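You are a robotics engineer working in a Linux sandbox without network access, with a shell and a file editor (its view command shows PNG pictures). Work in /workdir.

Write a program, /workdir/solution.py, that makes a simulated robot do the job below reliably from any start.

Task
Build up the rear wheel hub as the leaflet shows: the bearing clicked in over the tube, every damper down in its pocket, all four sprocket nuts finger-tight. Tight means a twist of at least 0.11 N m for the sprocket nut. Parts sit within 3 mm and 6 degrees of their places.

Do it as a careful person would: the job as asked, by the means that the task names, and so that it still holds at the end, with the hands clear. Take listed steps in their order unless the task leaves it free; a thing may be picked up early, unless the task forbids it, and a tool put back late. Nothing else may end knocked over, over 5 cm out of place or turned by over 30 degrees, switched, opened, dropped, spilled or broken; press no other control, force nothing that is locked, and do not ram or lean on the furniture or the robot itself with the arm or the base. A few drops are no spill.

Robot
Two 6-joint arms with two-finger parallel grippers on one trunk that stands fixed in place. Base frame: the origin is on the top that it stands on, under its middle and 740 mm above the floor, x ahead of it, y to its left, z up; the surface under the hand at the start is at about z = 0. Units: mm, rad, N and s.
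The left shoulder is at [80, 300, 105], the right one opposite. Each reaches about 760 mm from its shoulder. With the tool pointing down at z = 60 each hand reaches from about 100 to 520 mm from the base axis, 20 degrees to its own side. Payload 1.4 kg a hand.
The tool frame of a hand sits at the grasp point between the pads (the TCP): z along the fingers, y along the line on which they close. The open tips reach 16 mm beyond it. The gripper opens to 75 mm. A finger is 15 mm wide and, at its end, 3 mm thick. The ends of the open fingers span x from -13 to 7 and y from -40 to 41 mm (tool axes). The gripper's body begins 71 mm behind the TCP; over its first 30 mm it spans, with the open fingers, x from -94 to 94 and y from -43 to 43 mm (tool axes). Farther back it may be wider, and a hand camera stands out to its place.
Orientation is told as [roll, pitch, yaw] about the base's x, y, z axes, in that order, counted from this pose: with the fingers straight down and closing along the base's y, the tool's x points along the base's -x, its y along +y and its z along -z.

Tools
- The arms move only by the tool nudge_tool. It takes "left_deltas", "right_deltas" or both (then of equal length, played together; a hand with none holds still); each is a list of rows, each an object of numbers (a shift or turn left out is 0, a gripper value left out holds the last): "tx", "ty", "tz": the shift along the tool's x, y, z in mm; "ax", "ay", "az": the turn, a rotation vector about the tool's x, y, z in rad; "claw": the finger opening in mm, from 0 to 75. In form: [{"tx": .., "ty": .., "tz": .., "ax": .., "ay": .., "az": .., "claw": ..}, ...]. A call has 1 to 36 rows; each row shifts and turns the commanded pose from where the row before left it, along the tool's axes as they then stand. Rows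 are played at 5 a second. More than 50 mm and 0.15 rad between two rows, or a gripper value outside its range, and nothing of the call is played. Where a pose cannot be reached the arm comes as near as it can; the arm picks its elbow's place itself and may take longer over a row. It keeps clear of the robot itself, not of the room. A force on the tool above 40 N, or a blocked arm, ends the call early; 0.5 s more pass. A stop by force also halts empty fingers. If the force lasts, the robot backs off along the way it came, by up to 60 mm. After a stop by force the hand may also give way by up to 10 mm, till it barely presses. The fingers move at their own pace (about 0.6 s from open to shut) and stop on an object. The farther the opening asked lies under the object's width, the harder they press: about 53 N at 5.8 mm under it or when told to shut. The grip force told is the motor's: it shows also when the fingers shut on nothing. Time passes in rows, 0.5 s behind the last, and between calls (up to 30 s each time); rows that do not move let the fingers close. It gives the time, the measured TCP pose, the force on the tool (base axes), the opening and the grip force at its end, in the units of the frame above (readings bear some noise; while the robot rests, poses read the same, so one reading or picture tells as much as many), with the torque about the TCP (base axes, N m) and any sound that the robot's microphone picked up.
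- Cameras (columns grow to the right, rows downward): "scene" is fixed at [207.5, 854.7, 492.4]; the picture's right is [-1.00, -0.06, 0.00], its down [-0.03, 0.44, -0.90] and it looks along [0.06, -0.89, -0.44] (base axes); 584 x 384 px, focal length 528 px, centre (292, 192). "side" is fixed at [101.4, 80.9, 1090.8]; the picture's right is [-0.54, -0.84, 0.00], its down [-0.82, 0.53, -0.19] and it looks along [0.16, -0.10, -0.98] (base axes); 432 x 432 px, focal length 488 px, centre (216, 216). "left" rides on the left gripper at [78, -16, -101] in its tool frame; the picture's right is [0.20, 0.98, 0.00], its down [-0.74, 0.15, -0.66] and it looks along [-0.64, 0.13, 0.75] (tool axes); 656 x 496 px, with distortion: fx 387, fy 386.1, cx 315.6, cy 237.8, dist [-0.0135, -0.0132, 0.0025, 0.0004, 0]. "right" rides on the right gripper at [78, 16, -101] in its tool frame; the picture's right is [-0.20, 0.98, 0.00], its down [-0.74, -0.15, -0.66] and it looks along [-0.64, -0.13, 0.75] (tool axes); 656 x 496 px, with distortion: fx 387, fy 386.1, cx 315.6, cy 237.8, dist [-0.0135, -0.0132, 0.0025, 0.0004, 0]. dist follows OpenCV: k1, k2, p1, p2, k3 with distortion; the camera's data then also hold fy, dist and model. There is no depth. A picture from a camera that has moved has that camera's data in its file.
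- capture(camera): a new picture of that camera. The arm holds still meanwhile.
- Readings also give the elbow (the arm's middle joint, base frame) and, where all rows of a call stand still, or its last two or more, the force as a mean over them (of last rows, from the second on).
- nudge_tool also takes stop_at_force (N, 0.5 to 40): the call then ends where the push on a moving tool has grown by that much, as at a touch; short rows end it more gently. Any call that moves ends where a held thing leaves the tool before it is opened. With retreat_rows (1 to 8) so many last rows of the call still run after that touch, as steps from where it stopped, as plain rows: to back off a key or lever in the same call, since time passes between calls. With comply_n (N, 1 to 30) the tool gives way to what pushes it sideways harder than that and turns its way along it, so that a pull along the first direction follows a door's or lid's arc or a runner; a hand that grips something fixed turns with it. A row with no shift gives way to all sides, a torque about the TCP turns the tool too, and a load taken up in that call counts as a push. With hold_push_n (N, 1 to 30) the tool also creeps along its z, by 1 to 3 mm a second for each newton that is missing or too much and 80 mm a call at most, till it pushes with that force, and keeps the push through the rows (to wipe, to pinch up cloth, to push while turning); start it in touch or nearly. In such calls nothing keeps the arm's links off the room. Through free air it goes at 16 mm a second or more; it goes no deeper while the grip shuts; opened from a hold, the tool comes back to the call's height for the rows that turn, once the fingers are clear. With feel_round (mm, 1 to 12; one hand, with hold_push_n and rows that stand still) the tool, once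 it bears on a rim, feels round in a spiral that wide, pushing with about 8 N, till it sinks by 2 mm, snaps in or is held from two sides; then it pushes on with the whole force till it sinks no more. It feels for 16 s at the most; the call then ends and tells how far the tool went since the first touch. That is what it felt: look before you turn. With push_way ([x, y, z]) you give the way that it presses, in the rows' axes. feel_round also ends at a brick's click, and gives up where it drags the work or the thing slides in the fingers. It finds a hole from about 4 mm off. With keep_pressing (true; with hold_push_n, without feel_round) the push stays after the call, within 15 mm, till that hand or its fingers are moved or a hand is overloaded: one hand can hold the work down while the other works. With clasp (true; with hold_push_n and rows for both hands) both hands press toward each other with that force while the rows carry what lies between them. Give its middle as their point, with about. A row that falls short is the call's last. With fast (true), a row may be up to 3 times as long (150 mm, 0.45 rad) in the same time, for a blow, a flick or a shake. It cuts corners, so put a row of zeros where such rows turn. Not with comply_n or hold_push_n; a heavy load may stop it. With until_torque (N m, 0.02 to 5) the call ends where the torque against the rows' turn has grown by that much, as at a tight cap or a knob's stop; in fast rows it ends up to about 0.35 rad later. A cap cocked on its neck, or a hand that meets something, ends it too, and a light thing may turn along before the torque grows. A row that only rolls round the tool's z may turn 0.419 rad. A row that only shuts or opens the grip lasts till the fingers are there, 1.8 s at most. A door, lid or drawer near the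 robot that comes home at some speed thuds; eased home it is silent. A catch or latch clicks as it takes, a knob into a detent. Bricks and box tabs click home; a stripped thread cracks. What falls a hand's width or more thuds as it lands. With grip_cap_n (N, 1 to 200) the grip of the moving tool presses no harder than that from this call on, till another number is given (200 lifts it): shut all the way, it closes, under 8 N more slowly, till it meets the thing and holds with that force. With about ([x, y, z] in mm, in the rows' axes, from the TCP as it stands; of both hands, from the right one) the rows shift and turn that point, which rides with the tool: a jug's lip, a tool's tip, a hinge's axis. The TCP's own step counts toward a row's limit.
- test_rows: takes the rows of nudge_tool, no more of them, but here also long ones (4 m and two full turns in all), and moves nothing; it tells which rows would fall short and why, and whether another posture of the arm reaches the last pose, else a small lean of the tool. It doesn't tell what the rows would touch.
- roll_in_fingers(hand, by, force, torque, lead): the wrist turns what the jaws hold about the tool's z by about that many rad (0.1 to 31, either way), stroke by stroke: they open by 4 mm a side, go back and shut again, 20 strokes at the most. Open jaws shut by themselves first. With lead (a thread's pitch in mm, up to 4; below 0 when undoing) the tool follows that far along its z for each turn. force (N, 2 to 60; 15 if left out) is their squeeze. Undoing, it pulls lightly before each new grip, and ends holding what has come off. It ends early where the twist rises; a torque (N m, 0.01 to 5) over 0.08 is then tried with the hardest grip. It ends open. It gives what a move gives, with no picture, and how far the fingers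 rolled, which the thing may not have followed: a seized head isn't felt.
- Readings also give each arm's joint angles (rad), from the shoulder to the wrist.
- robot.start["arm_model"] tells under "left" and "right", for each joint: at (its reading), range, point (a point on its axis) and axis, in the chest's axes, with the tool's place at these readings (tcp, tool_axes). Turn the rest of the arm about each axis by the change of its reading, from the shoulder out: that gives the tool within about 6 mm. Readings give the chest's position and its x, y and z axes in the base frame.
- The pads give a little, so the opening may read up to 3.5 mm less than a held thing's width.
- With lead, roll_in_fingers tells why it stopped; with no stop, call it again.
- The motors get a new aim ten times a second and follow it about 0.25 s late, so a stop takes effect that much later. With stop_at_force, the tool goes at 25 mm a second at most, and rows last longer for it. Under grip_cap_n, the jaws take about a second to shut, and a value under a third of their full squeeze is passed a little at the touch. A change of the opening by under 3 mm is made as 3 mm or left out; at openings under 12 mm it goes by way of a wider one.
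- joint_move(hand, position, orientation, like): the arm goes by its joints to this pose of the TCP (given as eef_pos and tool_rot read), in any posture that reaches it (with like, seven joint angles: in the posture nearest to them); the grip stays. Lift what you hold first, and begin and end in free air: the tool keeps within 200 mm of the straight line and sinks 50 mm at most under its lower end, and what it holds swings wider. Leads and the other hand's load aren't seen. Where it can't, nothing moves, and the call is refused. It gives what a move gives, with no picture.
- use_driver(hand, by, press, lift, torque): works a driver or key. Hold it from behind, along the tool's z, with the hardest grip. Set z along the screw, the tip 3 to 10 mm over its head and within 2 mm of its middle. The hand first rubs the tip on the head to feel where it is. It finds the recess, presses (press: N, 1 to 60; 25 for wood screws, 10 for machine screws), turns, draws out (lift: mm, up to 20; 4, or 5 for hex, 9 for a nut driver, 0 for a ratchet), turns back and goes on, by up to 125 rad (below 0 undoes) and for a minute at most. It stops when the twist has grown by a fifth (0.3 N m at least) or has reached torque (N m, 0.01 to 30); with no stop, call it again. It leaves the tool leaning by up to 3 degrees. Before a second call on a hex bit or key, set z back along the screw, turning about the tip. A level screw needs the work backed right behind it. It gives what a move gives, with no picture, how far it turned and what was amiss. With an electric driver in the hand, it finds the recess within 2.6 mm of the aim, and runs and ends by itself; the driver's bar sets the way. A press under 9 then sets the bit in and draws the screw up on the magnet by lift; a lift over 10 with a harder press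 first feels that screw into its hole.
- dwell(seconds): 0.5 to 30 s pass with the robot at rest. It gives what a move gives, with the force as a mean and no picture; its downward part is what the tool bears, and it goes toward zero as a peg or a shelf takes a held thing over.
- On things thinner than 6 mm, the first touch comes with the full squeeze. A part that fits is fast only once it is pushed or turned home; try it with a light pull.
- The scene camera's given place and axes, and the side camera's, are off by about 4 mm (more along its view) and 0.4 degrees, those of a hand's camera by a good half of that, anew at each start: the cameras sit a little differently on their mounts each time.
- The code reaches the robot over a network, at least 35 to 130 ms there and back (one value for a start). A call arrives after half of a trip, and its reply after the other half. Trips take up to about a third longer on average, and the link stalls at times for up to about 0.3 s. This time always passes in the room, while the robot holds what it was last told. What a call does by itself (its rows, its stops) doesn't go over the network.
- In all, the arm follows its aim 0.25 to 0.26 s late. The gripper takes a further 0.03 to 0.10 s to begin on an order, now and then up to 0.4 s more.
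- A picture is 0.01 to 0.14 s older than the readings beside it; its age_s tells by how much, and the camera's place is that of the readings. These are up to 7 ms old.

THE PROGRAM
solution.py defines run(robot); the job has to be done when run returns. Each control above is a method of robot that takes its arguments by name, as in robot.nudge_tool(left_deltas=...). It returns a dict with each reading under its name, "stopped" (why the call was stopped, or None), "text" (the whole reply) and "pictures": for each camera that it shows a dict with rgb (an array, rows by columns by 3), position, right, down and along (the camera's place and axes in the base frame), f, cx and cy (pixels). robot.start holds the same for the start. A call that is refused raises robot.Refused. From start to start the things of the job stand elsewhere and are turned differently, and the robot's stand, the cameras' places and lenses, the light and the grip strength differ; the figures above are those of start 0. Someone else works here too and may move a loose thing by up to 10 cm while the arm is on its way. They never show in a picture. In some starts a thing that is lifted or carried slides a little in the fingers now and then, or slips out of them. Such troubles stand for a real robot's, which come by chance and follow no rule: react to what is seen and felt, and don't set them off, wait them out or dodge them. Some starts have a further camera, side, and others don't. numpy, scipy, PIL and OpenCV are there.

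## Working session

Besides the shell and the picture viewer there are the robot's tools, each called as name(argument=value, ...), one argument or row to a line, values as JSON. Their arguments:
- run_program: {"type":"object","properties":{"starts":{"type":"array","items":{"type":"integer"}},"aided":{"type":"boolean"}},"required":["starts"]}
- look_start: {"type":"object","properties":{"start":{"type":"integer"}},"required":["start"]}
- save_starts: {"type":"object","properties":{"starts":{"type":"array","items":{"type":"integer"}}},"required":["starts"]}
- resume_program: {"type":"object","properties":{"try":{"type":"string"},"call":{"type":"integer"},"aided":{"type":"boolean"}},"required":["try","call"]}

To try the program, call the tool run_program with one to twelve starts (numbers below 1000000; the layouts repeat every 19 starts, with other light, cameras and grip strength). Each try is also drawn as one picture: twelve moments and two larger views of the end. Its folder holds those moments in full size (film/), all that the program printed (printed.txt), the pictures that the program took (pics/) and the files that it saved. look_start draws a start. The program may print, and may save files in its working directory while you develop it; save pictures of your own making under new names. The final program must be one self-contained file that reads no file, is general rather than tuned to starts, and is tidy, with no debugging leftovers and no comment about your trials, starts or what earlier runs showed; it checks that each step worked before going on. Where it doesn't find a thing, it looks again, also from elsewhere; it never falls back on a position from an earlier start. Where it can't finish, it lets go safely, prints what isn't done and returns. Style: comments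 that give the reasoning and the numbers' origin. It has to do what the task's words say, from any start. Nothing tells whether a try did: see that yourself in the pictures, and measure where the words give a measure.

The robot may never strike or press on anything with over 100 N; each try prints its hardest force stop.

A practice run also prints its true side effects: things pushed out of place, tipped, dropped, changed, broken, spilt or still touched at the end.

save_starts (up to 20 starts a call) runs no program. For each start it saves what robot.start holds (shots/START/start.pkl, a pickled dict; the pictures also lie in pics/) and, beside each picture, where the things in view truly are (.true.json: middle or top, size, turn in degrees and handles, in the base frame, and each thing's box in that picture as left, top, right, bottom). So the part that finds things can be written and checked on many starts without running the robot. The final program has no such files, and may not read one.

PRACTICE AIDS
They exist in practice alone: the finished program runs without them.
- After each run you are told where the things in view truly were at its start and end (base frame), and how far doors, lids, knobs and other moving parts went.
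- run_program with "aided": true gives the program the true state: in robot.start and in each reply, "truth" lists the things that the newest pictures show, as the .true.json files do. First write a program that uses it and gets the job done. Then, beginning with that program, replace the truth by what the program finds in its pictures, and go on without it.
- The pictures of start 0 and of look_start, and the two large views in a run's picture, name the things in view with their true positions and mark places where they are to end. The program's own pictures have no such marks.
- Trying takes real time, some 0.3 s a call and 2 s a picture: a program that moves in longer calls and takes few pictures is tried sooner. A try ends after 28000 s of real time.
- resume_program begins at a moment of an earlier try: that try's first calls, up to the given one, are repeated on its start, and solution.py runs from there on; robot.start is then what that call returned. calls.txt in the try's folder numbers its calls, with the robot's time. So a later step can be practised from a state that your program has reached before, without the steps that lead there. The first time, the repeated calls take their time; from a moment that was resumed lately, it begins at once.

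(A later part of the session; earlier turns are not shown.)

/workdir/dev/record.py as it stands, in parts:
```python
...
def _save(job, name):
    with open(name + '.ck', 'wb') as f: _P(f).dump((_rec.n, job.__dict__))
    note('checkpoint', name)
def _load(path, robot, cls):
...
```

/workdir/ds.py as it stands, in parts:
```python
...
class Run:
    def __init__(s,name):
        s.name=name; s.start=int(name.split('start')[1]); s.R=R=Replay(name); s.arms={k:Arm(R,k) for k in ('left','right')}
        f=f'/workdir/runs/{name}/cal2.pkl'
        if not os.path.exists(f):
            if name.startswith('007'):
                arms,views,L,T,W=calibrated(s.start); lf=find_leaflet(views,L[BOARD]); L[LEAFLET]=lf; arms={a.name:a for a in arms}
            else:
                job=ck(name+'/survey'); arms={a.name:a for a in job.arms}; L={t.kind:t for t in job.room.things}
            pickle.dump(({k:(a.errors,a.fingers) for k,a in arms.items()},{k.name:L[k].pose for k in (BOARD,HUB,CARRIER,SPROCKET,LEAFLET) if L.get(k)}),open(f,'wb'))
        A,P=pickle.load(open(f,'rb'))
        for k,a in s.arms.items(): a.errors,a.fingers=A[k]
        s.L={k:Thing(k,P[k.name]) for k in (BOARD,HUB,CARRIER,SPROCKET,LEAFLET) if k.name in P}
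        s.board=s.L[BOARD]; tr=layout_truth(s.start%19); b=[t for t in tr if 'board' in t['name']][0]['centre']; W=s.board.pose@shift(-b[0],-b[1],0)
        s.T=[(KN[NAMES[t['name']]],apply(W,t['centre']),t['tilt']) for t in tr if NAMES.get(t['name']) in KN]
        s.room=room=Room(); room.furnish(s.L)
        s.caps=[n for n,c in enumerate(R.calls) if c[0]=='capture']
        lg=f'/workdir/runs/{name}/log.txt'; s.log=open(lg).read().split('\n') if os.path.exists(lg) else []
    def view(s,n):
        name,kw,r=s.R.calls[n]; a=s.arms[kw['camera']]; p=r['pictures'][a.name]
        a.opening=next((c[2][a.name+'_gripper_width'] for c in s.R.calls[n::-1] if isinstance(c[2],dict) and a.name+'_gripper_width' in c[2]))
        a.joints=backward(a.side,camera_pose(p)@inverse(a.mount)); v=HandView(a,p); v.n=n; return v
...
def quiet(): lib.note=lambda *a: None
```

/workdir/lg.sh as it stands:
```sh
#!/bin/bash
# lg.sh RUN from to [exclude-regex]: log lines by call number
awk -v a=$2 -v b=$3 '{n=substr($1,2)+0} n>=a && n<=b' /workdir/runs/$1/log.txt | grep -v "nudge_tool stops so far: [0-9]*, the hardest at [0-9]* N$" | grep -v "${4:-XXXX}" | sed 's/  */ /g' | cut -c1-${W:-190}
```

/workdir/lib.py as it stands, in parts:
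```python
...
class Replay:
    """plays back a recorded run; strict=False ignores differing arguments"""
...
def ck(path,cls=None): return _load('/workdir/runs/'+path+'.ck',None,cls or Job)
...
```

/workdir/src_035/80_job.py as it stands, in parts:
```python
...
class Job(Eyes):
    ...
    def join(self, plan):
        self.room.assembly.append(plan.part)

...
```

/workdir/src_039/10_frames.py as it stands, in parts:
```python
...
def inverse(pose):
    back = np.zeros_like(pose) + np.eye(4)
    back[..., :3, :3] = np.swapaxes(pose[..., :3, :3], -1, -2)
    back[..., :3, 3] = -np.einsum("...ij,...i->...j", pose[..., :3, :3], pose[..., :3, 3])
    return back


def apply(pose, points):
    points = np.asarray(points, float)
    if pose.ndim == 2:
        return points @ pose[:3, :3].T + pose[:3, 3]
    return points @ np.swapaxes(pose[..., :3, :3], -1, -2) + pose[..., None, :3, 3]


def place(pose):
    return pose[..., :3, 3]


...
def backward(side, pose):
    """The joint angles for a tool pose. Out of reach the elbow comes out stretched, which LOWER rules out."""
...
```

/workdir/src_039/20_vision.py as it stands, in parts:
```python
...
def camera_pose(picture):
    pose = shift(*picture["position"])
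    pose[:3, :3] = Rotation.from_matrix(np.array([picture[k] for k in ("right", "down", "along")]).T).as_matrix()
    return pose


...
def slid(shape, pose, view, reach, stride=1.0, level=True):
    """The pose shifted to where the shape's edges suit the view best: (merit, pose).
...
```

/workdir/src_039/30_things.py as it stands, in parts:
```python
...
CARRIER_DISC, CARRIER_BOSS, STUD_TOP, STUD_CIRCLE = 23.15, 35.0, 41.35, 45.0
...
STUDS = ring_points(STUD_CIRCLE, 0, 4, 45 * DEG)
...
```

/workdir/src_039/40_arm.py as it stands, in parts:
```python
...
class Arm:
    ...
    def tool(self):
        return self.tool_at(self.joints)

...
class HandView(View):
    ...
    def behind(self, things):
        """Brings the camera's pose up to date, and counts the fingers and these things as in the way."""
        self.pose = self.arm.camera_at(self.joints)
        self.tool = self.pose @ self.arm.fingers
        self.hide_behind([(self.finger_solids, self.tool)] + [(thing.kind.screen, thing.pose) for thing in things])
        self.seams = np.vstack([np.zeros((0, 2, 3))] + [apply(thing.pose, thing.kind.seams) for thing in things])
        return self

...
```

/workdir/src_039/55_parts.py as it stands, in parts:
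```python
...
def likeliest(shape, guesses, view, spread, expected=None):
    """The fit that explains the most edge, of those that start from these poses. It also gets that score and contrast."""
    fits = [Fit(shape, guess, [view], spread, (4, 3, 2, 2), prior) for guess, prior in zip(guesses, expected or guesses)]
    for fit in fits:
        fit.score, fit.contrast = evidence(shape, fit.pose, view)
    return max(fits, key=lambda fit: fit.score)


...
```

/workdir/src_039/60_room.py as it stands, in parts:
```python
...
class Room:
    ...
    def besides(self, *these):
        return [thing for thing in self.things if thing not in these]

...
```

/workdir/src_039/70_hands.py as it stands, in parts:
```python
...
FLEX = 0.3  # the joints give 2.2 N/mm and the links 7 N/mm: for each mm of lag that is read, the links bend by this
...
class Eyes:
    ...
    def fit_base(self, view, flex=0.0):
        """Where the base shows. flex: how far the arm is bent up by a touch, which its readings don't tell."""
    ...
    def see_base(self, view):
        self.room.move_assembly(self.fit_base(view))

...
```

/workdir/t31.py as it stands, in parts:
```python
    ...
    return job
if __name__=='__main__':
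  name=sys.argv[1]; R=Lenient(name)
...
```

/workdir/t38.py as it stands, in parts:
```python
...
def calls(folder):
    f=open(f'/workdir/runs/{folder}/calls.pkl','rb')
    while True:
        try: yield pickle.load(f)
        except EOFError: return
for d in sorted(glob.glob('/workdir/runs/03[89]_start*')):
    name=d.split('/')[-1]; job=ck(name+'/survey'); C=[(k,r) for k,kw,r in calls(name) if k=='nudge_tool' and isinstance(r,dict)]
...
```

```bash
cd /workdir && W=200 ./lg.sh 039_start119 540 600 "at \[\|test_rows"; sed -n 1,200p src/30_things.py
```

```text
[540 1722s] held nut 0.55 64 0.69 [ 0.2 -0.49 -0.29 -0.13 0.01 -0.14] 15.6
[540 1722s] base wheel 0.63 106 [-0.09 -0.04 0.42 -0.95 -1.53 1.51]
[542 1725s] held nut 0.61 71 0.72 [-0.04 -0.02 -0.57 0.06 0.02 -0.02] 15.6
[542 1725s] base wheel 0.63 108 [-0.05 -0.04 -0.1 0.22 -0.29 1.58]
[542 1725s] trim [ 5.79 -0.09 1.28]
[544 1731s] held nut 0.6 85 0.78 [-0.24 0.12 0.26 0.13 0.01 -0.07] 15.6
[544 1731s] base wheel 0.69 120 [-0.79 -0.28 -0.04 -0.34 -0.44 1.38]
[544 1731s] stands [ 0.67 0.09 -0.35 1.64 0.5 -3.34] lag 5.14 [0.3, 1.7, 10.1]
[546 1747s] base wheel 0.81 53 [ 0.2 -0.39 0.26 1.39 3.61 -0.21]
[546 1747s] turned [ 0.37 -6.94 -2.13] lag 4.16
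[548 1754s] base wheel 0.69 49 [-0.02 -0.04 0.35 0.69 3.04 0.82]
[548 1754s] pulled [ 3.64 -1.8 4.01] lag -0.0
[550 1764s] held nut 0.6 87 0.77 [-0.26 0.24 0.63 0.14 0.06 0.09] 15.6
[550 1764s] base wheel 0.7 121 [-0.96 -0.14 -0.08 -0.06 -0.89 0.2 ]
[550 1764s] by ray -0.2
[550 1764s] stands [ 0.75 -0.97 -1. 3.79 -1.34 -0. ] lag 7.4 [-2.9, 0.2, 19.7]
[552 1774s] held nut 0.61 82 0.75 [-0.33 0.85 0.26 0.25 0.06 0.05] 15.6
[552 1774s] base wheel 0.7 120 [-0.91 -0.13 0. -0.41 -0.8 0.42]
[552 1774s] by ray -0.17
[552 1774s] stands [ 0.34 -1.83 -1.27 2.42 -0.92 0. ] lag 7.56 [-1.4, 0.3, 16.2]
[554 1786s] held nut 0.65 88 0.79 [-0.02 0.28 0.52 -0.06 0.08 -0.01] 15.6
[554 1786s] base wheel 0.68 116 [-0.8 -0.24 -0.06 -0.47 -0.37 1.81]
[554 1786s] stands [-0.33 -1.22 -1.89 0.66 -0.17 -4.41] lag 4.53 [0.6, 2.4, 9.2]
[556 1800s] base wheel 0.75 52 [ 0.03 -0.43 0.15 1.84 3.4 0.31]
[556 1800s] turned [-1.42 -0.19 -3.71] lag 3.65
[558 1807s] base wheel 0.24 18 [-0.1 0. -0.11 -0.35 4.58 0.91]
[558 1807s] base wheel 0.62 47 [-0.28 0.27 0.03 2.82 4.63 3.5 ]
[558 1807s] pulled [-2.3 -0.83 -1.44] lag -1.5
[560 1830s] held nut 0.56 83 0.74 [-0.22 -0.09 3.58 -0.01 0.16 0.21] 15.3
[560 1830s] base wheel 0.69 118 [-1.04 -0.18 0.17 -2.08 0.3 0.62]
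[560 1830s] by ray -0.37
[560 1830s] stands [-0.17 -1.03 -5.79 3.3 -1.72 0. ] lag 7.68 [-2.7, 0.7, 18.1]
[562 1844s] held nut 0.62 82 0.73 [-0.44 0.68 2.13 0.25 0.02 0.23] 15.3
[562 1844s] base wheel 0.7 120 [-0.9 -0.06 0.13 -2.63 1.02 0.55]
[562 1844s] by ray -0.32
[562 1844s] stands [-1.15 -2.66 -7.81 3.65 -1.8 0. ] lag 7.54 [-2.1, 1.3, 17.2]
[564 1858s] held nut 0.66 83 0.73 [0.04 0.14 0.04 0.01 0.05 0.19] 15.3
[564 1858s] base wheel 0.31 53 [ 0.83 1.61 0.71 -3.77 2.41 -0.14]
[564 1858s] base wheel 0.69 118 [-0.87 -0.13 0.23 -3.62 2.24 0.98]
[564 1858s] by ray -0.15
[564 1858s] stands [-1.41 -3.15 -7.98 3.76 -1.9 0. ] lag 7.9 [-0.3, 0.8, 12.7]
[566 1874s] held nut 0.64 83 0.73 [-0.1 -0.39 0.82 -0.04 -0.06 0.13] 15.3
[566 1874s] base wheel 0.22 37 [ 0.51 -0.01 0.05 -2.8 3.41 -1.12]
[566 1874s] base wheel 0.7 120 [-0.92 -0.12 0.13 -4.14 3.13 0.71]
[566 1874s] by ray -0.24
[566 1874s] stands [-1.31 -3.54 -8.92 3.77 -1.87 0. ] lag 7.4 [1.0, 0.0, 16.1]
[568 1889s] held nut 0.61 81 0.72 [-0.14 -0.51 0.09 -0.14 0.06 0.18] 15.3
[568 1889s] base wheel 0.21 34 [ 0.25 0.05 0.18 -2.86 -0.09 0.19]
[568 1889s] base wheel 0.71 122 [-0.91 -0.03 0.31 -4.91 4.83 0.79]
[568 1889s] by ray -0.08
[568 1889s] stands [-1.76 -3.21 -9.08 3.62 -1.89 -0. ] lag 7.76 [0.3, 1.3, 13.6]
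[570 1906s] held nut 0.65 81 0.72 [-0.25 0.31 -0.24 0.16 0.07 0.23] 15.3
[570 1906s] base wheel 0.19 31 [-0.56 -0.54 0.22 -2.68 0.99 -0.59]
[570 1906s] base wheel 0.71 122 [-0.9 -0.01 0.04 -6.04 5.07 0.92]
[570 1906s] by ray -0.25
[570 1906s] stands [-1.98 -4.07 -8.79 3.82 -2.07 0. ] lag 7.75 [2.7, 0.3, 13.7]
[572 1922s] held nut 0.65 75 0.7 [-0.29 -0.16 0.1 0.02 0.08 0.14] 15.3
[572 1922s] base wheel 0.14 22 [-0.32 -0.23 0.28 -1.98 1.94 -0.35]
[572 1922s] base wheel 0.7 123 [-0.91 0.23 -1.13 -7.84 5.19 0.97]
[572 1922s] by ray -0.3
[572 1922s] stands [-2.63 -4.46 -7.76 3.76 -2.09 0. ] lag 7.67 [2.8, -0.3, 14.2]
[574 1935s] held nut 0.66 74 0.7 [-0.39 0.63 -0.74 0.08 0.18 0.09] 15.3
[574 1935s] base wheel 0.13 20 [-0.32 -0.83 0.77 -1.91 1.69 -0.47]
[574 1935s] base wheel 0.19 32 [-0.07 -1.31 -0.16 -7.3 4.21 -0.34]
[574 1935s] TROUBLE the wheel isn't where it was
[581 1973s] seek ['wheel'] left [294. 39. 290.] []
[584 1978s] seek ['wheel'] left [213. -78. 286.] []
[587 1988s] seek ['wheel'] left [336. 135. 256.] []
[590 1994s] seek ['wheel'] left [255. 102. 268.] []
[593 2006s] seek ['wheel'] left [ 193. -219. 265.] []
[596 2011s] seek ['wheel'] left [ 319. -100. 284.] []
[599 2024s] seek ['wheel'] left [334. 150. 276.] []
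# ---------------------------------------------------------------- the hand's form
# In the tool frame, measured in pictures of the fingers. Each finger is a fin: its front edge (on the
# camera's side) is straight, its back slants away toward -x.

TIP = 16.0
OPEN = 75.0
FINGER_FRONT = 7.0
FINGER_Z = np.array([16.0, 11.0, 0.0, -15.0, -30.0, -45.0, -55.0, -62.0])
FINGER_BACK = np.array([-6.0, -9.8, -18.8, -29.3, -40.2, -62.0, -88.0, -94.0])
FINGER_THICK = np.array([2.7, 3.2, 5.1, 8.8, 15.0, 21.4, 26.0, 28.0])


def finger_slice(z, spacing=1e3):
    """Points on the inner and outer face of the +y finger, shut."""
    back, thick = (np.interp(-z, -FINGER_Z, values) for values in (FINGER_BACK, FINGER_THICK))
    xs = np.linspace(back, FINGER_FRONT, int((FINGER_FRONT - back) / spacing) + 2)
    return [[x, y, z] for x in xs for y in (0, thick)]


def both_fingers(points, opening):
    points = np.add(points, [0, opening / 2, 0])
    return [points, points * [1, -1, 1]]


def finger_solids(opening):
    pieces = [sum((finger_slice(z) for z in levels), []) for levels in (FINGER_Z[:3], FINGER_Z[2:5], FINGER_Z[4:])]
    return [Solid(points) for piece in pieces for points in both_fingers(piece, opening)]


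FINGER_POINTS = sum((finger_slice(z, 5 + (TIP - z) / 5) for z in (16, 12, 7, 1, -6, -15, -25, -36, -47, -60)), [])


def hand_points(side, opening):
    """Points on the fingers, the gripper's body and the camera, for telling how near they come to things."""
    # They lie so close that the standing tube can't pass between them.
    grid = [[x, y, z] for x in np.linspace(-94, 5, 7) for y in np.linspace(-43, 43, 7) for z in (-66, -83, -101)]
    body = [[x, y, z] for x, y, z in grid if x == -94 or abs(y) == 43 or z == -66 and x < -40]
    camera = [[x, y - 16 * side, z] for x, z in ((62, -108), (86, -86), (106, -110), (84, -132)) for y in (-19, 19)]
    return np.vstack(both_fingers(FINGER_POINTS, opening) + [body, camera, [[40, 0, -112]]])


def finger_shape():
    """The outline of the open fingers as their own camera sees it."""
    edges = []
    for way in (-1, 1):
        back = [[x, way * OPEN / 2, z] for x, z in ((-10.7, 9.8), (-19.75, -1.2), (-30.1, -16.2), (-41.05, -31.2))]
        front = [[6.55, way * (OPEN / 2 + y), z]
                 for y, z in ((2.96, 10.8), (4.76, 0.8), (6.84, -11.2), (13.81, -28.2), (21.41, -46.2))]
        edges += [line(a, b, 8, (-1, 0, 1)) for a, b in zip(back, back[1:])]
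        edges += [line(a, b, 8, (0, way, 0)) for a, b in zip(front, front[1:])]
        edges.append(line([5.5, way * (OPEN / 2 + 0.6), TIP], [5.5, way * (OPEN / 2 + 1.4), TIP], 4, Z))
    return Shape(edges)


# ---------------------------------------------------------------- the things
# Sizes in mm, measured in hand camera pictures. Each origin lies in the middle of the underside, but a
# damper's lies on the hub's axis, with its pocket along x.

BOARD_TOP, MAT_TOP = 12.0, 14.0
BOARD_HALF = np.array([135.0, 370.0])
HUB_HEIGHT, BOSS_TOP, SEAT_FLOOR, POCKET_FLOOR = 70.0, 66.0, 56.3, 48.0
CARRIER_DISC, CARRIER_BOSS, STUD_TOP, STUD_CIRCLE = 23.15, 35.0, 41.35, 45.0
SPROCKET_TOP = CARRIER_DISC + 6.0
LEAFLET_HALF, MAT_HALF = 210.0, 85.0
STUDS = ring_points(STUD_CIRCLE, 0, 4, 45 * DEG)


class Kind:
    """A kind of thing.

    bulk:  the room that it takes.
    folds: how often it looks the same in a full turn about its z (0: it is round).
    screen: what of it hides other things, if not all its bulk.
    seams: the ends of its long straight edges, which a part's outline could be mistaken for.
    """

    def __init__(self, name, shape, bulk, folds=0, screen=None, seams=()):
        self.name, self.shape, self.bulk, self.folds, self.screen = name, shape, bulk, folds, screen or bulk
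        self.seams = np.reshape(seams, (-1, 2, 3))
        self.points = np.vstack([solid.corners for solid in bulk])
        self.middle = (self.points.min(0) + self.points.max(0)) / 2
        self.height, self.radius = self.points[:, 2].max(), np.linalg.norm(self.points - self.middle, axis=1).max()


def slab_kind(name, half, bottom, top):
    lower, upper = ([[x * half[0], y * half[1], z] for x, y in ((1, 1), (-1, 1), (-1, -1), (1, -1))] for z in (bottom, top))
    seams = [[corners[k - 1], corners[k]] for corners in (lower, upper) for k in range(4)]
    return Kind(name, Shape([outline(upper, 12)]), [Slab(lower + upper)], 2, seams=seams)


def hub_kind():
    rib = np.vstack([line([26, y, 68.7], [55, y, 68.7], 7) for y in (-1.6, 1.6)])
    edges = [circle(62.0, HUB_HEIGHT, 64), circle(57.1, HUB_HEIGHT, 64), circle(22.74, BOSS_TOP, 32),
             circle(18.87, BOSS_TOP, 28), circle(9.9, SEAT_FLOOR, 14), circle(72.3, 47.2, 40), fourfold(rib, 45 * DEG)]
    walls = [Ring(57.1, 62, 0, HUB_HEIGHT), Ring(18.87, 22.74, 0, BOSS_TOP)]
    floors = [Ring(9.9, 19, 0, SEAT_FLOOR), Ring(19, 72.3, 0, POCKET_FLOOR)]
    ribs = [Solid(apply(turn(Z, (45 + 90 * k) * DEG), block([22, -1.6, POCKET_FLOOR], [58, 1.6, 68.7]).corners)) for k in range(4)]
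    return Kind("hub", Shape(edges, walls), walls + floors + ribs, 4)


def carrier_kind():
    studs = [drum(4, CARRIER_DISC, STUD_TOP, 8, at) for at in STUDS]
    boss = Ring(11.4, 24.5, CARRIER_DISC, CARRIER_BOSS)
    edges = [circle(59.3, CARRIER_DISC, 64), circle(23.46, CARRIER_BOSS, 32), circle(17.74, CARRIER_BOSS + 0.2, 32, 1),
             circle(11.4, CARRIER_BOSS + 0.2, 12)] + [circle(2.95, STUD_TOP, 8, centre=at) for at in STUDS]
    bulk = [Ring(0, 60, 0, CARRIER_DISC), boss] + studs
    return Kind("carrier", Shape(edges, bulk[1:]), bulk, 4, [Ring(0, 60, 17, CARRIER_DISC)] + bulk[1:])


def sprocket_kind():
    holes = [(0, 0, 25.25)] + [(x, y, 11.7) for x, y, _ in ring_points(48.1, 0, 4)] + [(x, y, 4.25) for x, y, _ in STUDS]
    edges = [circle(radius, 6, int(4 + 1.44 * radius), centre=(x, y)) for x, y, radius in holes]
    return Kind("sprocket", Shape(edges), [Ring(25.25, 74.5, 0, 6)], 4, [Plate(74.5, 6, holes)])


def wheel_kind(carrier, sprocket):
    """The carrier with the sprocket on it, which hides its rim."""
    raised = shift(z=CARRIER_DISC)
    holes = carried(raised, sprocket.shape.edges)
    holes = holes[np.abs(np.linalg.norm(holes[:, :2], axis=1) - STUD_CIRCLE) + np.abs(np.abs(holes[:, 0]) - np.abs(holes[:, 1])) > 12]
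    edges = [holes, carrier.shape.edges[carrier.shape.edges[:, 2] > CARRIER_DISC]]
    return Kind("wheel", Shape(edges, carrier.shape.solids), carrier.bulk + [Ring(25.25, 74.5, CARRIER_DISC, SPROCKET_TOP)], 4)


def sleeve_solid(radius, chamfer, height):
    levels = ((radius - 0.6 * chamfer, 0), (radius, chamfer), (radius, height - chamfer), (radius - 0.6 * chamfer, height))
    return Solid(np.vstack([ring_points(r, z, 32) for r, z in levels]))


def tube_kind():
    edges = [circle(r, z, count, brighter) for z in (0, 44) for r, count, brighter in ((9.05, 28, 0), (6.05, 22, 1))]
    return Kind("tube", Shape(edges, [sleeve_solid(9.3, 0.5, 44)], flank=(9.35, 1, 43)), [drum(9.5, 0, 44, 12)])


def collar_kind():
    edges = [circle(r, z, 32) for r, z in ((10.36, 0), (10.85, 0.85), (10.85, 23.15), (10.36, 24))]
    bores = [circle(6.15, z, 20, 1) for z in (0, 24)]
    shape = Shape(edges, [sleeve_solid(10.85, 0.85, 24)], flank=(10.85, 1, 23), dark=True, inner=bores)
    return Kind("collar", shape, [drum(11, 0, 24, 12)])


def bearing_kind():
    rings = ((18.4, 40, 0), (15.52, 36, 0), (9.17, 24, 0), (6.12, 20, 1))
    edges = [circle(r, z, count, brighter) for z in (0, 12) for r, count, brighter in rings]
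    return Kind("bearing", Shape(edges, [drum(18.4, 0, 12, 32)]), [drum(18.5, 0, 12, 16)])


def nut_kind():
    top, foot = ring_points(7.37, 12.8, 6), ring_points(7.37, 1.2, 6)
    edges = [outline(list(top), 1.9), circle(4.15, 12.8, 20, 1), circle(4.15, 0, 20, 1), circle(8.5, 1.2, 24), circle(8.5, 0, 24)]
    solids = [Solid(np.vstack([top, foot])), drum(8.5, 0, 1.2, 16)]
    return Kind("nut", Shape(edges + [line(a, b, 4) for a, b in zip(top, foot)], solids), solids, 6)


def damper_kind():
    """Two rubber blocks, chamfered above and below, and a thin web between their undersides."""

    def level(corners, radius, z):
        inner, end, outer, slot = corners
        arc = np.linspace(np.arctan2(outer[1], outer[0]), np.arctan2(slot[1], slot[0]), 5)
        return np.array([[*inner, z], [*end, z]] + [[radius * np.cos(a), radius * np.sin(a), z] for a in arc])

    wide = ((23.1, 6.0), (20.76, 16.2), (41.5, 37.0), (55.3, 6.0))
    narrow = ((25.0, 7.6), (23.1, 16.6), (41.4, 35.0), (53.6, 7.6))
    levels = np.array([level(narrow, 54.2, 0), level(wide, 55.6, 3.8), level(wide, 55.6, 16.85), level(narrow, 54.2, 20)])
    edges, inner, solids = [], [], []
    for corners in (levels, levels * [1, -1, 1]):
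        rims = [[line(a, b, n) for a, b, n in zip(ring, np.roll(ring, -1, 0), (4, 10, 3, 3, 3, 3, 10))] for ring in corners]
        edges += sum(rims, []) + [line(corners[k, i], corners[k + 1, i], n) for i in (0, 1, 2, 6) for k, n in enumerate((2, 5, 2))]
        inner += rims[3] + [dim(edge) for edge in rims[2] + [line(corners[1, i], corners[2, i], 5) for i in (0, 1, 2, 6)]]
        solids.append(Solid(corners.reshape(-1, 3)))
    edges += [line([x, -5, z], [x, 5, z], 5) for x in (27.45, 49.4) for z in (0, 2.45)]
    solids.append(block([27.45, -8, 0], [49.4, 8, 2.45]))
    return Kind("damper", Shape(edges, solids, dark=True, inner=inner), solids, 1)


BOARD, MAT = slab_kind("board", BOARD_HALF, 0, BOARD_TOP), slab_kind("mat", (MAT_HALF, MAT_HALF), BOARD_TOP, MAT_TOP)
BOARD_RIM = outline(BOARD.seams[4:, 0], 1.5)
HUB, CARRIER, SPROCKET = hub_kind(), carrier_kind(), sprocket_kind()
WHEEL = wheel_kind(CARRIER, SPROCKET)
TUBE, COLLAR, BEARING, NUT, DAMPER = tube_kind(), collar_kind(), bearing_kind(), nut_kind(), damper_kind()
LEAFLET = Kind("leaflet", None, [Solid([[x, y, z] for x, z in ((0, 0), (193, 265), (193, 0)) for y in (-LEAFLET_HALF, LEAFLET_HALF)])],
               seams=[[[0.73 * z, y, z] for y in (-LEAFLET_HALF, LEAFLET_HALF)] for z in (-2, 3, 8)])
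BARS = Kind("bars", None, [block([-67, y - 7, 0], [67, y + 7, 12]) for y in (-35, 35)])  # that the sprocket waits on
# In the board's frame: the wall on the right and a rag on the left, each with 15 mm to spare.
SURROUNDINGS = Kind("surroundings", None, [block([-400, -800, 0], [400, -705, 800]), block([-130, 450, 0], [220, 800, 90])])
# The robot's post and the feet of its arms, with 10 mm to spare: the calibration may shift the frame by that much.
STAND = Kind("stand", None, [drum(60, 0, 75), drum(40, 0, 700, 12)] + [drum(58, 0, 150, 12, (60, y)) for y in (-300, 300)]
             + [block([10, y - 112, 0], [110, y + 112, 8]) for y in (-300, 300)])


class Thing:
    """flat: whether it rests on a level, and doesn't lean. level: the height of its origin when it was last set down."""

    def __init__(self, kind, pose, flat=True):
        self.kind, self.pose, self.flat, self.level = kind, pose, flat, pose[2, 3]

    @property
    def middle(self):
        return apply(self.pose, self.kind.middle)
```

```bash
cd /workdir && grep -n "def likeliest" -A22 src/55_parts.py src/50_landmarks.py | cut -d- -f3- | head -60; cat > t40.py <<'EOF'
# pull test offline
from ds import *
import sys,glob,lib,re
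from multiprocessing import Pool
cv2.setNumThreads(1); quiet()
def work(name):
    out=[]; log=open(f'/workdir/runs/{name}/log.txt',errors='ignore').read().split('\n')
    R=Replay(name); last=None; pairs=[]
    for l in log:
        if 'checkpoint' in l: last=l.split()[-1]
        if ' turned [' in l: a=int(l[1:].split()[0]); la=l
        if ' pulled [' in l: pairs.append((last,a,int(l[1:].split()[0]),la,l))
    for c,a,b,la,lb in pairs:
        job=ck(name+'/'+c); room=job.room; arms={x.name:x for x in job.arms}
        def view(n):
            _,kw,r=R.calls[n]; arm=arms[kw['camera']]; p=r['pictures'][arm.name]; arm.bias=np.zeros(3)
            arm.opening=R.calls[n-1][2][arm.name+'_gripper_width']; arm.joints=backward(arm.side,camera_pose(p)@inverse(arm.mount)); return HandView(arm,p)
        try:
            job.see_base(view(a-2))
            va,vb=view(a),view(b); lag=float(la.split()[-1]); lagb=float(lb.split()[-1])
            B=job.fit_base(va,FLEX*lag)
        except Trouble as t: out.append(f'{name} {a} {t}'); continue
        stud=min(STUDS+[0,0,STUD_TOP],key=lambda s:np.linalg.norm(apply(B,s)-place(va.tool)))
        vb.behind(room.besides(*room.assembly[:room.assembly.index(room.base)+1]))
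        sh=room.base.kind.shape; carried_=vb.tool@inverse(va.tool)@B
        res=[]
        for start in (carried_,slid(sh,room.base.pose,vb,24,2)[1]):
            f=likeliest(sh,[start],vb,[0.02,0.02,0.03,3,3,3])
            rise=(vb.tool[:3,:3]@(apply(inverse(va.tool)@B,stud)-apply(inverse(vb.tool)@f.pose,stud)))
            res.append('sc %3d sh %.2f rise %s'%(f.score,f.share,rise.round(1)))
        z=lambda l: float(re.search(r'\[([^\[]*)\] lag',l).group(1).split()[-1])
        out.append('%s %d old %.1f->%.1f (%.1f) lag %.1f | %s'%(name[9:],a,z(la),z(lb),z(lb)-z(la),lagb,' | '.join(res)))
    return out
if __name__=='__main__':
    names=[os.path.basename(p) for p in sorted(glob.glob('runs/03[89]_start*'))]
    with Pool(4) as P:
        for o in P.imap(work,names): print('\n'.join(o),flush=True)
EOF
nproc; free -g | head -2; time python3 t40.py
```

```text
src/55_parts.py:94:def likeliest(shape, guesses, view, spread, expected=None):
    """The fit that explains the most edge, of those that start from these poses. It also gets that score and contrast."""
    fits = [Fit(shape, guess, [view], spread, (4, 3, 2, 2), prior) for guess, prior in zip(guesses, expected or guesses)]
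    for fit in fits:
        fit.score, fit.contrast = evidence(shape, fit.pose, view)
    return max(fits, key=lambda fit: fit.score)


def propped(kind, pose, board):
    """A part that leans has its foot on the table and its underside on the board's edge, which is known to 1.5 mm.

    Returns the function that tells a pose's misfits in that, or None if the part is nowhere near such a pose.
    """
    rim = apply(board.pose, BOARD_RIM[:, :3])
    rim = rim[np.argsort(np.linalg.norm(rim - apply(pose, kind.middle), axis=1))[:60]]

    def misfits(pose):
        local = apply(inverse(pose), rim)
        return np.array([apply(pose, kind.points)[:, 2].min() / 0.7, min(solid.distance(local).min() for solid in kind.bulk) / 1.5])

    return misfits if np.abs(misfits(pose)).max() < 25 else None


2
               total        used        free      shared  buff/cache   available
Mem:               3           0           3           0           0           3
77 289 old -5.6->-5.2 (0.4) lag -2.8 | sc 317 sh 0.79 rise [-0.1  0.1  0.2] | sc 317 sh 0.79 rise [-0.1  0.1  0.4]
77 354 old -4.2->-3.6 (0.6) lag -2.5 | sc 306 sh 0.72 rise [-0.  -0.1  0.1] | sc 308 sh 0.72 rise [-0.1 -0.2  0.3]
77 441 old -6.2->-6.0 (0.2) lag -2.4 | sc 581 sh 0.73 rise [ 0.1  0.  -0. ] | sc 394 sh 0.49 rise [-2.  -0.5  2. ]
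77 533 old -6.7->-6.4 (0.3) lag -2.5 | sc 168 sh 0.73 rise [-0.   0.   0.3] | sc 169 sh 0.73 rise [0.  0.  0.3]
80 341 old -6.1->-5.7 (0.4) lag -2.3 | sc 197 sh 0.76 rise [0.1 0.  0.1] | sc 196 sh 0.77 rise [ 0.  -0.   0.3]
80 423 old -5.6->-5.4 (0.2) lag -3.2 | sc 303 sh 0.74 rise [ 0.1 -0.1 -0.2] | sc 306 sh 0.74 rise [0.  0.1 0.1]
80 510 old -7.0->-6.3 (0.8) lag -2.5 | sc 566 sh 0.73 rise [0.3 0.2 0.1] | sc 533 sh 0.73 rise [ 0.1 -0.   0.3]
80 621 old -2.7->1.0 (3.7) lag -1.1 | sc 521 sh 0.74 rise [-2.2  0.1  3.5] | sc 532 sh 0.77 rise [-2.2  0.1  3.5]
80 627 old -2.6->1.2 (3.8) lag -1.1 | sc 243 sh 0.31 rise [-0.8 -0.7  2.1] | sc 530 sh 0.76 rise [-1.9 -1.   3.8]
80 633 old -7.3->-6.9 (0.4) lag -2.0 | sc 591 sh 0.71 rise [ 0.2  0.1 -0. ] | sc 568 sh 0.73 rise [ 0.3  0.1 -0. ]

83 325 old -5.9->-5.8 (0.2) lag -3.6 | sc 183 sh 0.70 rise [ 0.1 -0.   0. ] | sc 182 sh 0.69 rise [-0.   0.   0.2]
83 410 old -4.2->-3.7 (0.5) lag -2.4 | sc 218 sh 0.80 rise [-0.   0.1  0.2] | sc 222 sh 0.79 rise [-0.1  0.3  0.4]
83 472 old -6.7->-6.5 (0.1) lag -3.0 | sc 549 sh 0.79 rise [ 0.   0.  -0.1] | sc 549 sh 0.79 rise [ 0.  0. -0.]
83 541 old -5.2->-4.6 (0.6) lag -2.5 | sc 396 sh 0.72 rise [-0.   0.3  0.6] | sc 404 sh 0.73 rise [-0.1  0.5  0.7]
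86 294 old -1.8->1.5 (3.3) lag -1.3 | sc -176 sh 0.17 rise [ 0.9 -0.2  0.8] | sc 528 sh 0.77 rise [ 6.  -1.6  3.7]
86 300 old -7.1->-6.9 (0.2) lag -3.2 | sc 527 sh 0.75 rise [-0.   0.   0.1] | sc 527 sh 0.75 rise [-0.   0.   0.1]
86 381 old -5.3->-4.6 (0.7) lag -2.5 | sc 347 sh 0.80 rise [ 0.5 -0.2 -1. ] | sc 345 sh 0.78 rise [ 0.2 -0.1 -0.5]
86 512 old -6.3->-6.0 (0.3) lag -3.9 | sc 353 sh 0.64 rise [-0.   0.   0.2] | sc 354 sh 0.64 rise [-0.1 -0.   0.2]
94 356 old -6.1->-5.4 (0.7) lag -1.7 | sc 214 sh 0.75 rise [-0.   0.1  0.1] | sc 214 sh 0.75 rise [-0.2  0.2  0.4]
94 434 old -5.0->-4.8 (0.2) lag -3.3 | sc 223 sh 0.74 rise [-0.  -0.   0.1] | sc 221 sh 0.74 rise [-0.1 -0.1  0.2]
94 511 old -5.6->-5.5 (0.1) lag -3.2 | sc 461 sh 0.68 rise [-0. -0.  0.] | sc 463 sh 0.68 rise [-0.  -0.1  0.1]
94 621 old -4.5->-1.0 (3.6) lag -1.1 | sc  -4 sh 0.23 rise [-0.6 -0.6 -0.9] | sc 487 sh 0.74 rise [-2.9  1.8  3.8]
94 627 old -4.8->-0.8 (4.0) lag -0.9 | sc -74 sh 0.20 rise [-0.6 -0.9 -1.2] | sc 472 sh 0.74 rise [-3.   1.1  4.2]
94 633 old -4.7->-2.0 (2.8) lag -1.7 | sc   3 sh 0.24 rise [-0.5 -0.8 -0.6] | sc 481 sh 0.76 rise [-2.6  1.   3. ]
94 639 old -4.7->-1.8 (3.0) lag -1.4 | sc -91 sh 0.19 rise [-0.2 -0.9 -1.7] | sc 475 sh 0.76 rise [-3.9  1.5  3.1]
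94 645 old -4.7->-1.3 (3.3) lag -1.2 | sc -22 sh 0.23 rise [-0.4  0.2 -0.4] | sc 496 sh 0.76 rise [-2.7  0.9  3.4]
94 651 old -4.7->-1.2 (3.5) lag -1.2 | sc -10 sh 0.22 rise [-0.7  0.1  0.1] | sc 495 sh 0.75 rise [-2.6  1.1  3.7]
94 657 old -4.7->-2.3 (2.4) lag -1.9 | sc 367 sh 0.53 rise [-1.1 -1.1 -0. ] | sc 498 sh 0.75 rise [-2.   1.3  2.5]
94 663 old -4.7->-2.7 (2.0) lag -2.3 | sc 187 sh 0.29 rise [-0.5 -1.4 -1.9] | sc 490 sh 0.77 rise [-3.   2.1  2.2]
94 669 old -4.8->-2.9 (1.8) lag -2.5 | sc 321 sh 0.52 rise [-1.2 -1.8 -0.7] | sc 478 sh 0.75 rise [-2.2  0.9  2.1]
94 675 old -4.8->-3.1 (1.7) lag -2.6 | sc 461 sh 0.64 rise [-1.9  0.3  1. ] | sc 485 sh 0.75 rise [-2.   1.1  1.8]
119 480 old -6.4->-6.2 (0.2) lag -4.7 | sc 581 sh 0.66 rise [0.  0.  0.1] | sc 581 sh 0.66 rise [0.  0.1 0.2]
119 546 old -2.1->4.0 (6.1) lag -0.0 | sc -30 sh 0.22 rise [-0.7  0.1 -0.3] | sc 190 sh 0.68 rise [3.8 4.9 6.1]
119 556 old -3.7->-1.4 (2.3) lag -1.5 | sc 203 sh 0.68 rise [-0.1 -0.2  0.5] | sc 201 sh 0.68 rise [-0.2 -0.3  0.8]
120 294 old -6.9->-6.5 (0.4) lag -3.2 | sc 294 sh 0.71 rise [-0.1  0.1  0.1] | sc 293 sh 0.71 rise [-0.2  0.2  0.2]
120 359 old -6.0->-5.5 (0.5) lag -3.7 | sc 182 sh 0.71 rise [-0.  -0.   0.1] | sc 180 sh 0.71 rise [-0.1 -0.   0.3]
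120 431 old -5.2->-4.8 (0.5) lag -3.6 | sc 444 sh 0.61 rise [-0.  -0.7 -0.6] | sc 440 sh 0.62 rise [-0.1  0.   0.3]
120 560 old -6.8->-5.3 (1.5) lag -1.7 | sc 581 sh 0.68 rise [-0.  -0.1  0.3] | sc 451 sh 0.59 rise [-1.1 -0.4  1.7]
121 342 old -5.6->-5.3 (0.3) lag -3.9 | sc 209 sh 0.76 rise [-0.1  0.1  0.1] | sc 210 sh 0.77 rise [-0.1  0.1  0.2]
121 422 old -2.7->3.9 (6.5) lag 0.4 | sc -74 sh 0.20 rise [ 0.4 -0.8 -0. ] | sc 185 sh 0.72 rise [ 1.3 -1.6  6.8]
121 432 old -5.0->-4.7 (0.3) lag -2.6 | sc 170 sh 0.73 rise [ 0.  -0.1  0. ] | sc 171 sh 0.73 rise [-0.  -0.   0.1]
121 499 old -5.7->-5.2 (0.5) lag -2.5 | sc 541 sh 0.71 rise [0.2 0.2 0.1] | sc 539 sh 0.72 rise [0.2 0.1 0.2]
121 609 old -4.5->-4.2 (0.3) lag -2.8 | sc 559 sh 0.71 rise [-0.1 -0.   0.1] | sc 551 sh 0.69 rise [-0.2 -0.   0.2]
124 375 old -2.8->1.9 (4.7) lag -1.3 | sc -172 sh 0.15 rise [ 0.9 -0.2 -1.2] | sc 594 sh 0.75 rise [ 6.6 -0.2  5. ]
124 383 old -4.6->-3.9 (0.7) lag -1.9 | sc 597 sh 0.73 rise [0.1 0.  0.2] | sc 596 sh 0.73 rise [0.1 0.1 0.4]
124 444 old -5.3->-4.4 (0.8) lag -2.5 | sc 388 sh 0.67 rise [-0.1  0.   0.2] | sc 391 sh 0.67 rise [-0.2  0.   0.4]
124 538 old -4.8->-4.1 (0.7) lag -2.6 | sc 365 sh 0.79 rise [-0.2  0.1  0.5] | sc 367 sh 0.79 rise [-0.3  0.2  0.8]
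124 644 old -7.4->-7.2 (0.2) lag -3.0 | sc 607 sh 0.69 rise [-0.1 -0.2 -0.2] | sc 596 sh 0.68 rise [-0. -0.  0.]
125 383 old -5.6->-5.2 (0.4) lag -3.1 | sc 297 sh 0.78 rise [0. 0. 0.] | sc 296 sh 0.78 rise [-0.1  0.1  0.2]
125 447 old -6.0->-5.8 (0.3) lag -4.2 | sc 128 sh 0.73 rise [ 0.  -0.1  0.1] | sc 128 sh 0.73 rise [-0.1 -0.1  0.3]
125 525 old -6.5->-4.5 (1.9) lag -2.1 | sc 478 sh 0.67 rise [ 0.  -0.  -0.1] | sc 432 sh 0.57 rise [-1.   0.   1.3]
125 964 old -2.8->4.0 (6.7) lag 0.0 | sc -159 sh 0.18 rise [-0.5  0.4  0.3] | sc 401 sh 0.64 rise [ 2.8 -2.2  6.9]
125 974 old -4.3->-4.2 (0.1) lag -3.3 | sc 473 sh 0.66 rise [-0.1 -0.1 -0.3] | sc 466 sh 0.62 rise [-0.2  0.2  0.3]
126 303 old -5.2->-4.6 (0.7) lag -2.4 | sc 256 sh 0.73 rise [-0.1  0.   0.3] | sc 254 sh 0.75 rise [-0.1  0.1  0.5]
126 369 old -5.2->-5.1 (0.1) lag -3.8 | sc 198 sh 0.65 rise [ 0.4  0.2 -0.5] | sc 197 sh 0.62 rise [-0.5 -0.4  0.7]
126 443 old -4.8->-3.9 (0.9) lag -2.5 | sc 529 sh 0.68 rise [-0.2  0.1  0.5] | sc 538 sh 0.69 rise [-0.3  0.2  0.6]
126 536 old -6.1->-4.9 (1.2) lag -1.6 | sc 351 sh 0.48 rise [-0.   0.   0.2] | sc 425 sh 0.68 rise [-0.   0.   0.4]
128 371 old -6.1->-5.5 (0.6) lag -3.5 | sc 170 sh 0.74 rise [-0.1 -0.1  0.1] | sc 167 sh 0.74 rise [-0.2 -0.2  0.5]
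128 449 old -5.2->-5.0 (0.2) lag -3.2 | sc 326 sh 0.80 rise [ 0.1 -0.  -0.1] | sc 328 sh 0.79 rise [0.  0.  0.1]
128 516 old -5.9->-4.7 (1.2) lag -1.8 | sc 570 sh 0.70 rise [ 0.3  0.2 -0.1] | sc 550 sh 0.63 rise [-0.2 -0.2  0.6]
129 298 old -5.8->-4.9 (0.9) lag -2.6 | sc 196 sh 0.78 rise [-0.1  0.   0.1] | sc 196 sh 0.76 rise [-0.1 -0.1  0.3]
129 359 old -6.6->-6.1 (0.5) lag -2.6 | sc 610 sh 0.81 rise [0.  0.  0.1] | sc 610 sh 0.81 rise [0.  0.  0.1]
129 423 old -5.0->-4.9 (0.1) lag -4.4 | sc 497 sh 0.76 rise [-0.1 -0.1  0.1] | sc 497 sh 0.76 rise [-0.1 -0.1  0.2]
129 485 old -5.1->-4.9 (0.2) lag -2.9 | sc 617 sh 0.75 rise [-0.1  0.   0.1] | sc 617 sh 0.75 rise [-0.1 -0.   0.1]
130 333 old -5.2->-4.7 (0.5) lag -3.4 | sc 180 sh 0.74 rise [ 0.  -0.2  0.1] | sc 181 sh 0.74 rise [-0.1 -0.2  0.4]
130 397 old -6.7->-6.0 (0.7) lag -2.7 | sc 636 sh 0.78 rise [0.1 0.  0. ] | sc 632 sh 0.77 rise [ 0.  -0.   0.2]
130 463 old -4.7->-4.1 (0.6) lag -3.5 | sc 516 sh 0.68 rise [-0.1 -0.1  0.5] | sc 515 sh 0.68 rise [-0.1 -0.1  0.5]
130 531 old -6.4->-5.9 (0.5) lag -2.8 | sc 409 sh 0.71 rise [-0.1 -0.1 -0.2] | sc 416 sh 0.70 rise [-0.   0.1  0.1]
132 334 old -5.1->-4.9 (0.3) lag -2.3 | sc 214 sh 0.77 rise [-0. -0. -0.] | sc 212 sh 0.76 rise [-0.1  0.1  0.2]
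132 399 old -6.4->-6.2 (0.2) lag -3.5 | sc 305 sh 0.78 rise [ 0.3  0.1 -0.3] | sc 305 sh 0.77 rise [-0.  -0.   0.1]
132 493 old -6.7->-6.0 (0.7) lag -3.6 | sc 451 sh 0.70 rise [-0.1  0.2  0.3] | sc 447 sh 0.69 rise [-0.2  0.5  0.7]
132 580 old -5.2->-5.0 (0.1) lag -3.2 | sc 493 sh 0.65 rise [ 0.1  0.1 -0.1] | sc 484 sh 0.52 rise [-0.8  0.1  0.9]
real	0m20.777s
user	0m36.121s
sys	0m3.522s
```

```bash
cd /workdir && W=220 ./lg.sh 039_start128 514 600 "at \[\|test_rows" | head -90; W=220 ./lg.sh 039_start121 548 575 "at \[\|test_rows"
```

```text
[514 1925s] held nut 0.82 63 0.8 [ 0.24 0.24 -0.29 0.05 -0.02 0.04] 13.9
[514 1925s] base wheel 0.76 52 [-0.11 0.32 -0.22 -0.67 -1.56 0.22]
[514 1925s] stands [ 0.17 -0.42 0.91 -0.36 -0.31 -4.4 ] lag 3.72 [3.3, 5.5, 7.8]
[516 1945s] base wheel 0.69 111 [-0.68 0.05 -0.84 -0.95 0.06 0.05]
[516 1945s] turned [-0.05 -0.06 -5.91] lag 3.74
[518 1954s] base wheel 0.62 111 [-0.8 -0.13 -0.4 -0.51 -0.37 4.29]
[518 1954s] pulled [-0.57 -0.46 -4.68] lag -1.82
[521 1963s] base wheel 0.69 112 [-0.11 -0.07 -0.25 -0.39 -0.09 0.61]
[521 1963s] nut depth 5.52 guess 4.03 0.78 0.77 22.8 0.06
[523 1986s] stroke 141 93 True 14.2 0.06
[524 1988s] base wheel 0.16 27 [-0. -0.03 -0.14 2.72 -0.43 -0.53]
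[524 1988s] base wheel 0.46 76 [-0.07 0.02 1.05 4.37 0.68 1.39]
[524 1988s] TROUBLE the wheel isn't where it was
[525 1992s] > nudge_tool right hand out of reach, approached as far as the arm can: row 1 (row 1: the arm can't take that pose from this posture; short by 0.0 mm and 0.07 rad)
[525 1992s] TROUBLE the right hand can't get there
[531 2002s] seek ['wheel'] left [221. 72. 263.] [('wheel', array([316., 54., 89.]), 0)]
[536 2011s] base wheel 0.78 119 [-0.13 0.12 0.09 -0.91 -1.42 0.06]
[536 2011s] nut depth 5.47 guess 5.52 0.78 0.83 27.1 -0.05
[537 2012s] > nudge_tool right hand out of reach, approached as far as the arm can: row 1 (row 1: joint 4 at its end (1 is at the shoulder); short by 7.0 mm and 0.052 rad)
[537 2012s] TROUBLE the right hand can't get there
[538 2013s] > nudge_tool right hand out of reach, approached as far as the arm can: row 2 (row 2: joint 4 at its end (1 is at the shoulder); short by 8.0 mm and 0.0 rad)
[538 2013s] TROUBLE the right hand can't get there
[539 2014s] > nudge_tool right hand out of reach, approached as far as the arm can: row 2 (row 2: joint 4 at its end (1 is at the shoulder); short by 8.0 mm and 0.0 rad)
[539 2014s] TROUBLE the right hand can't get there
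[540 2015s] > nudge_tool right hand out of reach, approached as far as the arm can: row 2 (row 2: joint 4 at its end (1 is at the shoulder); short by 8.0 mm and 0.0 rad)
[540 2015s] TROUBLE the right hand can't get there
[541 2015s] > nudge_tool right hand out of reach, approached as far as the arm can: row 1 (row 1: joint 4 at its end (1 is at the shoulder); short by 4.0 mm and 0.0 rad)
[541 2015s] TROUBLE the right hand can't get there
[542 2016s] > nudge_tool right hand out of reach, approached as far as the arm can: row 1 (row 1: joint 4 at its end (1 is at the shoulder); short by 4.0 mm and 0.0 rad)
[542 2016s] TROUBLE the right hand can't get there
[543 2017s] > nudge_tool right hand out of reach, approached as far as the arm can: row 2 (row 2: joint 4 at its end (1 is at the shoulder); short by 8.0 mm and 0.0 rad)
[543 2017s] TROUBLE the right hand can't get there
[544 2017s] > nudge_tool right hand out of reach, approached as far as the arm can: row 1 (row 1: joint 4 at its end (1 is at the shoulder); short by 4.0 mm and 0.0 rad)
[544 2017s] TROUBLE the right hand can't get there
[545 2018s] > nudge_tool right hand out of reach, approached as far as the arm can: row 2 (row 2: joint 4 at its end (1 is at the shoulder); short by 8.0 mm and 0.0 rad)
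[545 2018s] TROUBLE the right hand can't get there
[546 2019s] > nudge_tool right hand out of reach, approached as far as the arm can: row 2 (row 2: joint 4 at its end (1 is at the shoulder); short by 9.0 mm and 0.0 rad)
[546 2019s] TROUBLE the right hand can't get there
[547 2020s] > nudge_tool right hand out of reach, approached as far as the arm can: row 2 (row 2: joint 4 at its end (1 is at the shoulder); short by 8.0 mm and 0.0 rad)
[547 2020s] TROUBLE the right hand can't get there
[548 2021s] > nudge_tool right hand out of reach, approached as far as the arm can: row 2 (row 2: joint 4 at its end (1 is at the shoulder); short by 8.0 mm and 0.0 rad)
[548 2021s] TROUBLE the right hand can't get there
[549 2022s] > nudge_tool right hand out of reach, approached as far as the arm can: row 1 (row 1: joint 4 at its end (1 is at the shoulder); short by 5.0 mm and 0.0 rad)
[549 2022s] TROUBLE the right hand can't get there
[549 2022s] Traceback (most recent call last):
[549 2022s] end
[548 2441s] > nudge_tool stopped in row 3 (right hand): the torque grew by the amount asked; the commanded pose is now the measured one
[549 2443s] base wheel 0.83 61 [-0.01 -0.03 -0.94 -0.37 -1.58 1.06]
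[551 2449s] base wheel 0.81 61 [-0.05 -0.02 -2.29 -0.07 -0.99 1.25]
[551 2449s] tighten 0.22 free 0.02 along 1.36 12.2
[553 2455s] base wheel 0.79 50 [-0.05 0.01 -2.51 -0.16 -0.74 1.05]
[553 2455s] tighten 0.42 free 0.02 along 1.58 12.2
[554 2457s] base wheel 0.47 31 [ 0. 0.01 -1.41 -0.26 -1.01 0.44]
[554 2457s] base wheel 0.43 29 [ 0.02 -0.03 -0.76 -0.27 -1.31 0.01]
[554 2457s] TROUBLE the wheel isn't where it was
[561 2472s] seek ['wheel'] left [305. 12. 298.] [('wheel', array([311., 10., 89.]), 1)]
[566 2482s] base wheel 0.81 97 [ 0.03 -0.02 0.04 -0.86 -0.94 1.03]
[566 2482s] nut depth 11.78 guess 12.2 0.77 0.83 26.2 -0.05
[571 2487s] base wheel 0.78 75 [ 0.02 0.02 0.05 -0.62 0.37 1. ]
[571 2487s] nut depth 11.93 guess 11.78 0.72 0.81 26.2 0.01
[573 2498s] > nudge_tool stopped in row 3 (right hand): the torque grew by the amount asked; the commanded pose is now the measured one
[574 2500s] base wheel 0.82 57 [-0.01 -0.02 1.11 -0.71 -0.53 1.17]
```

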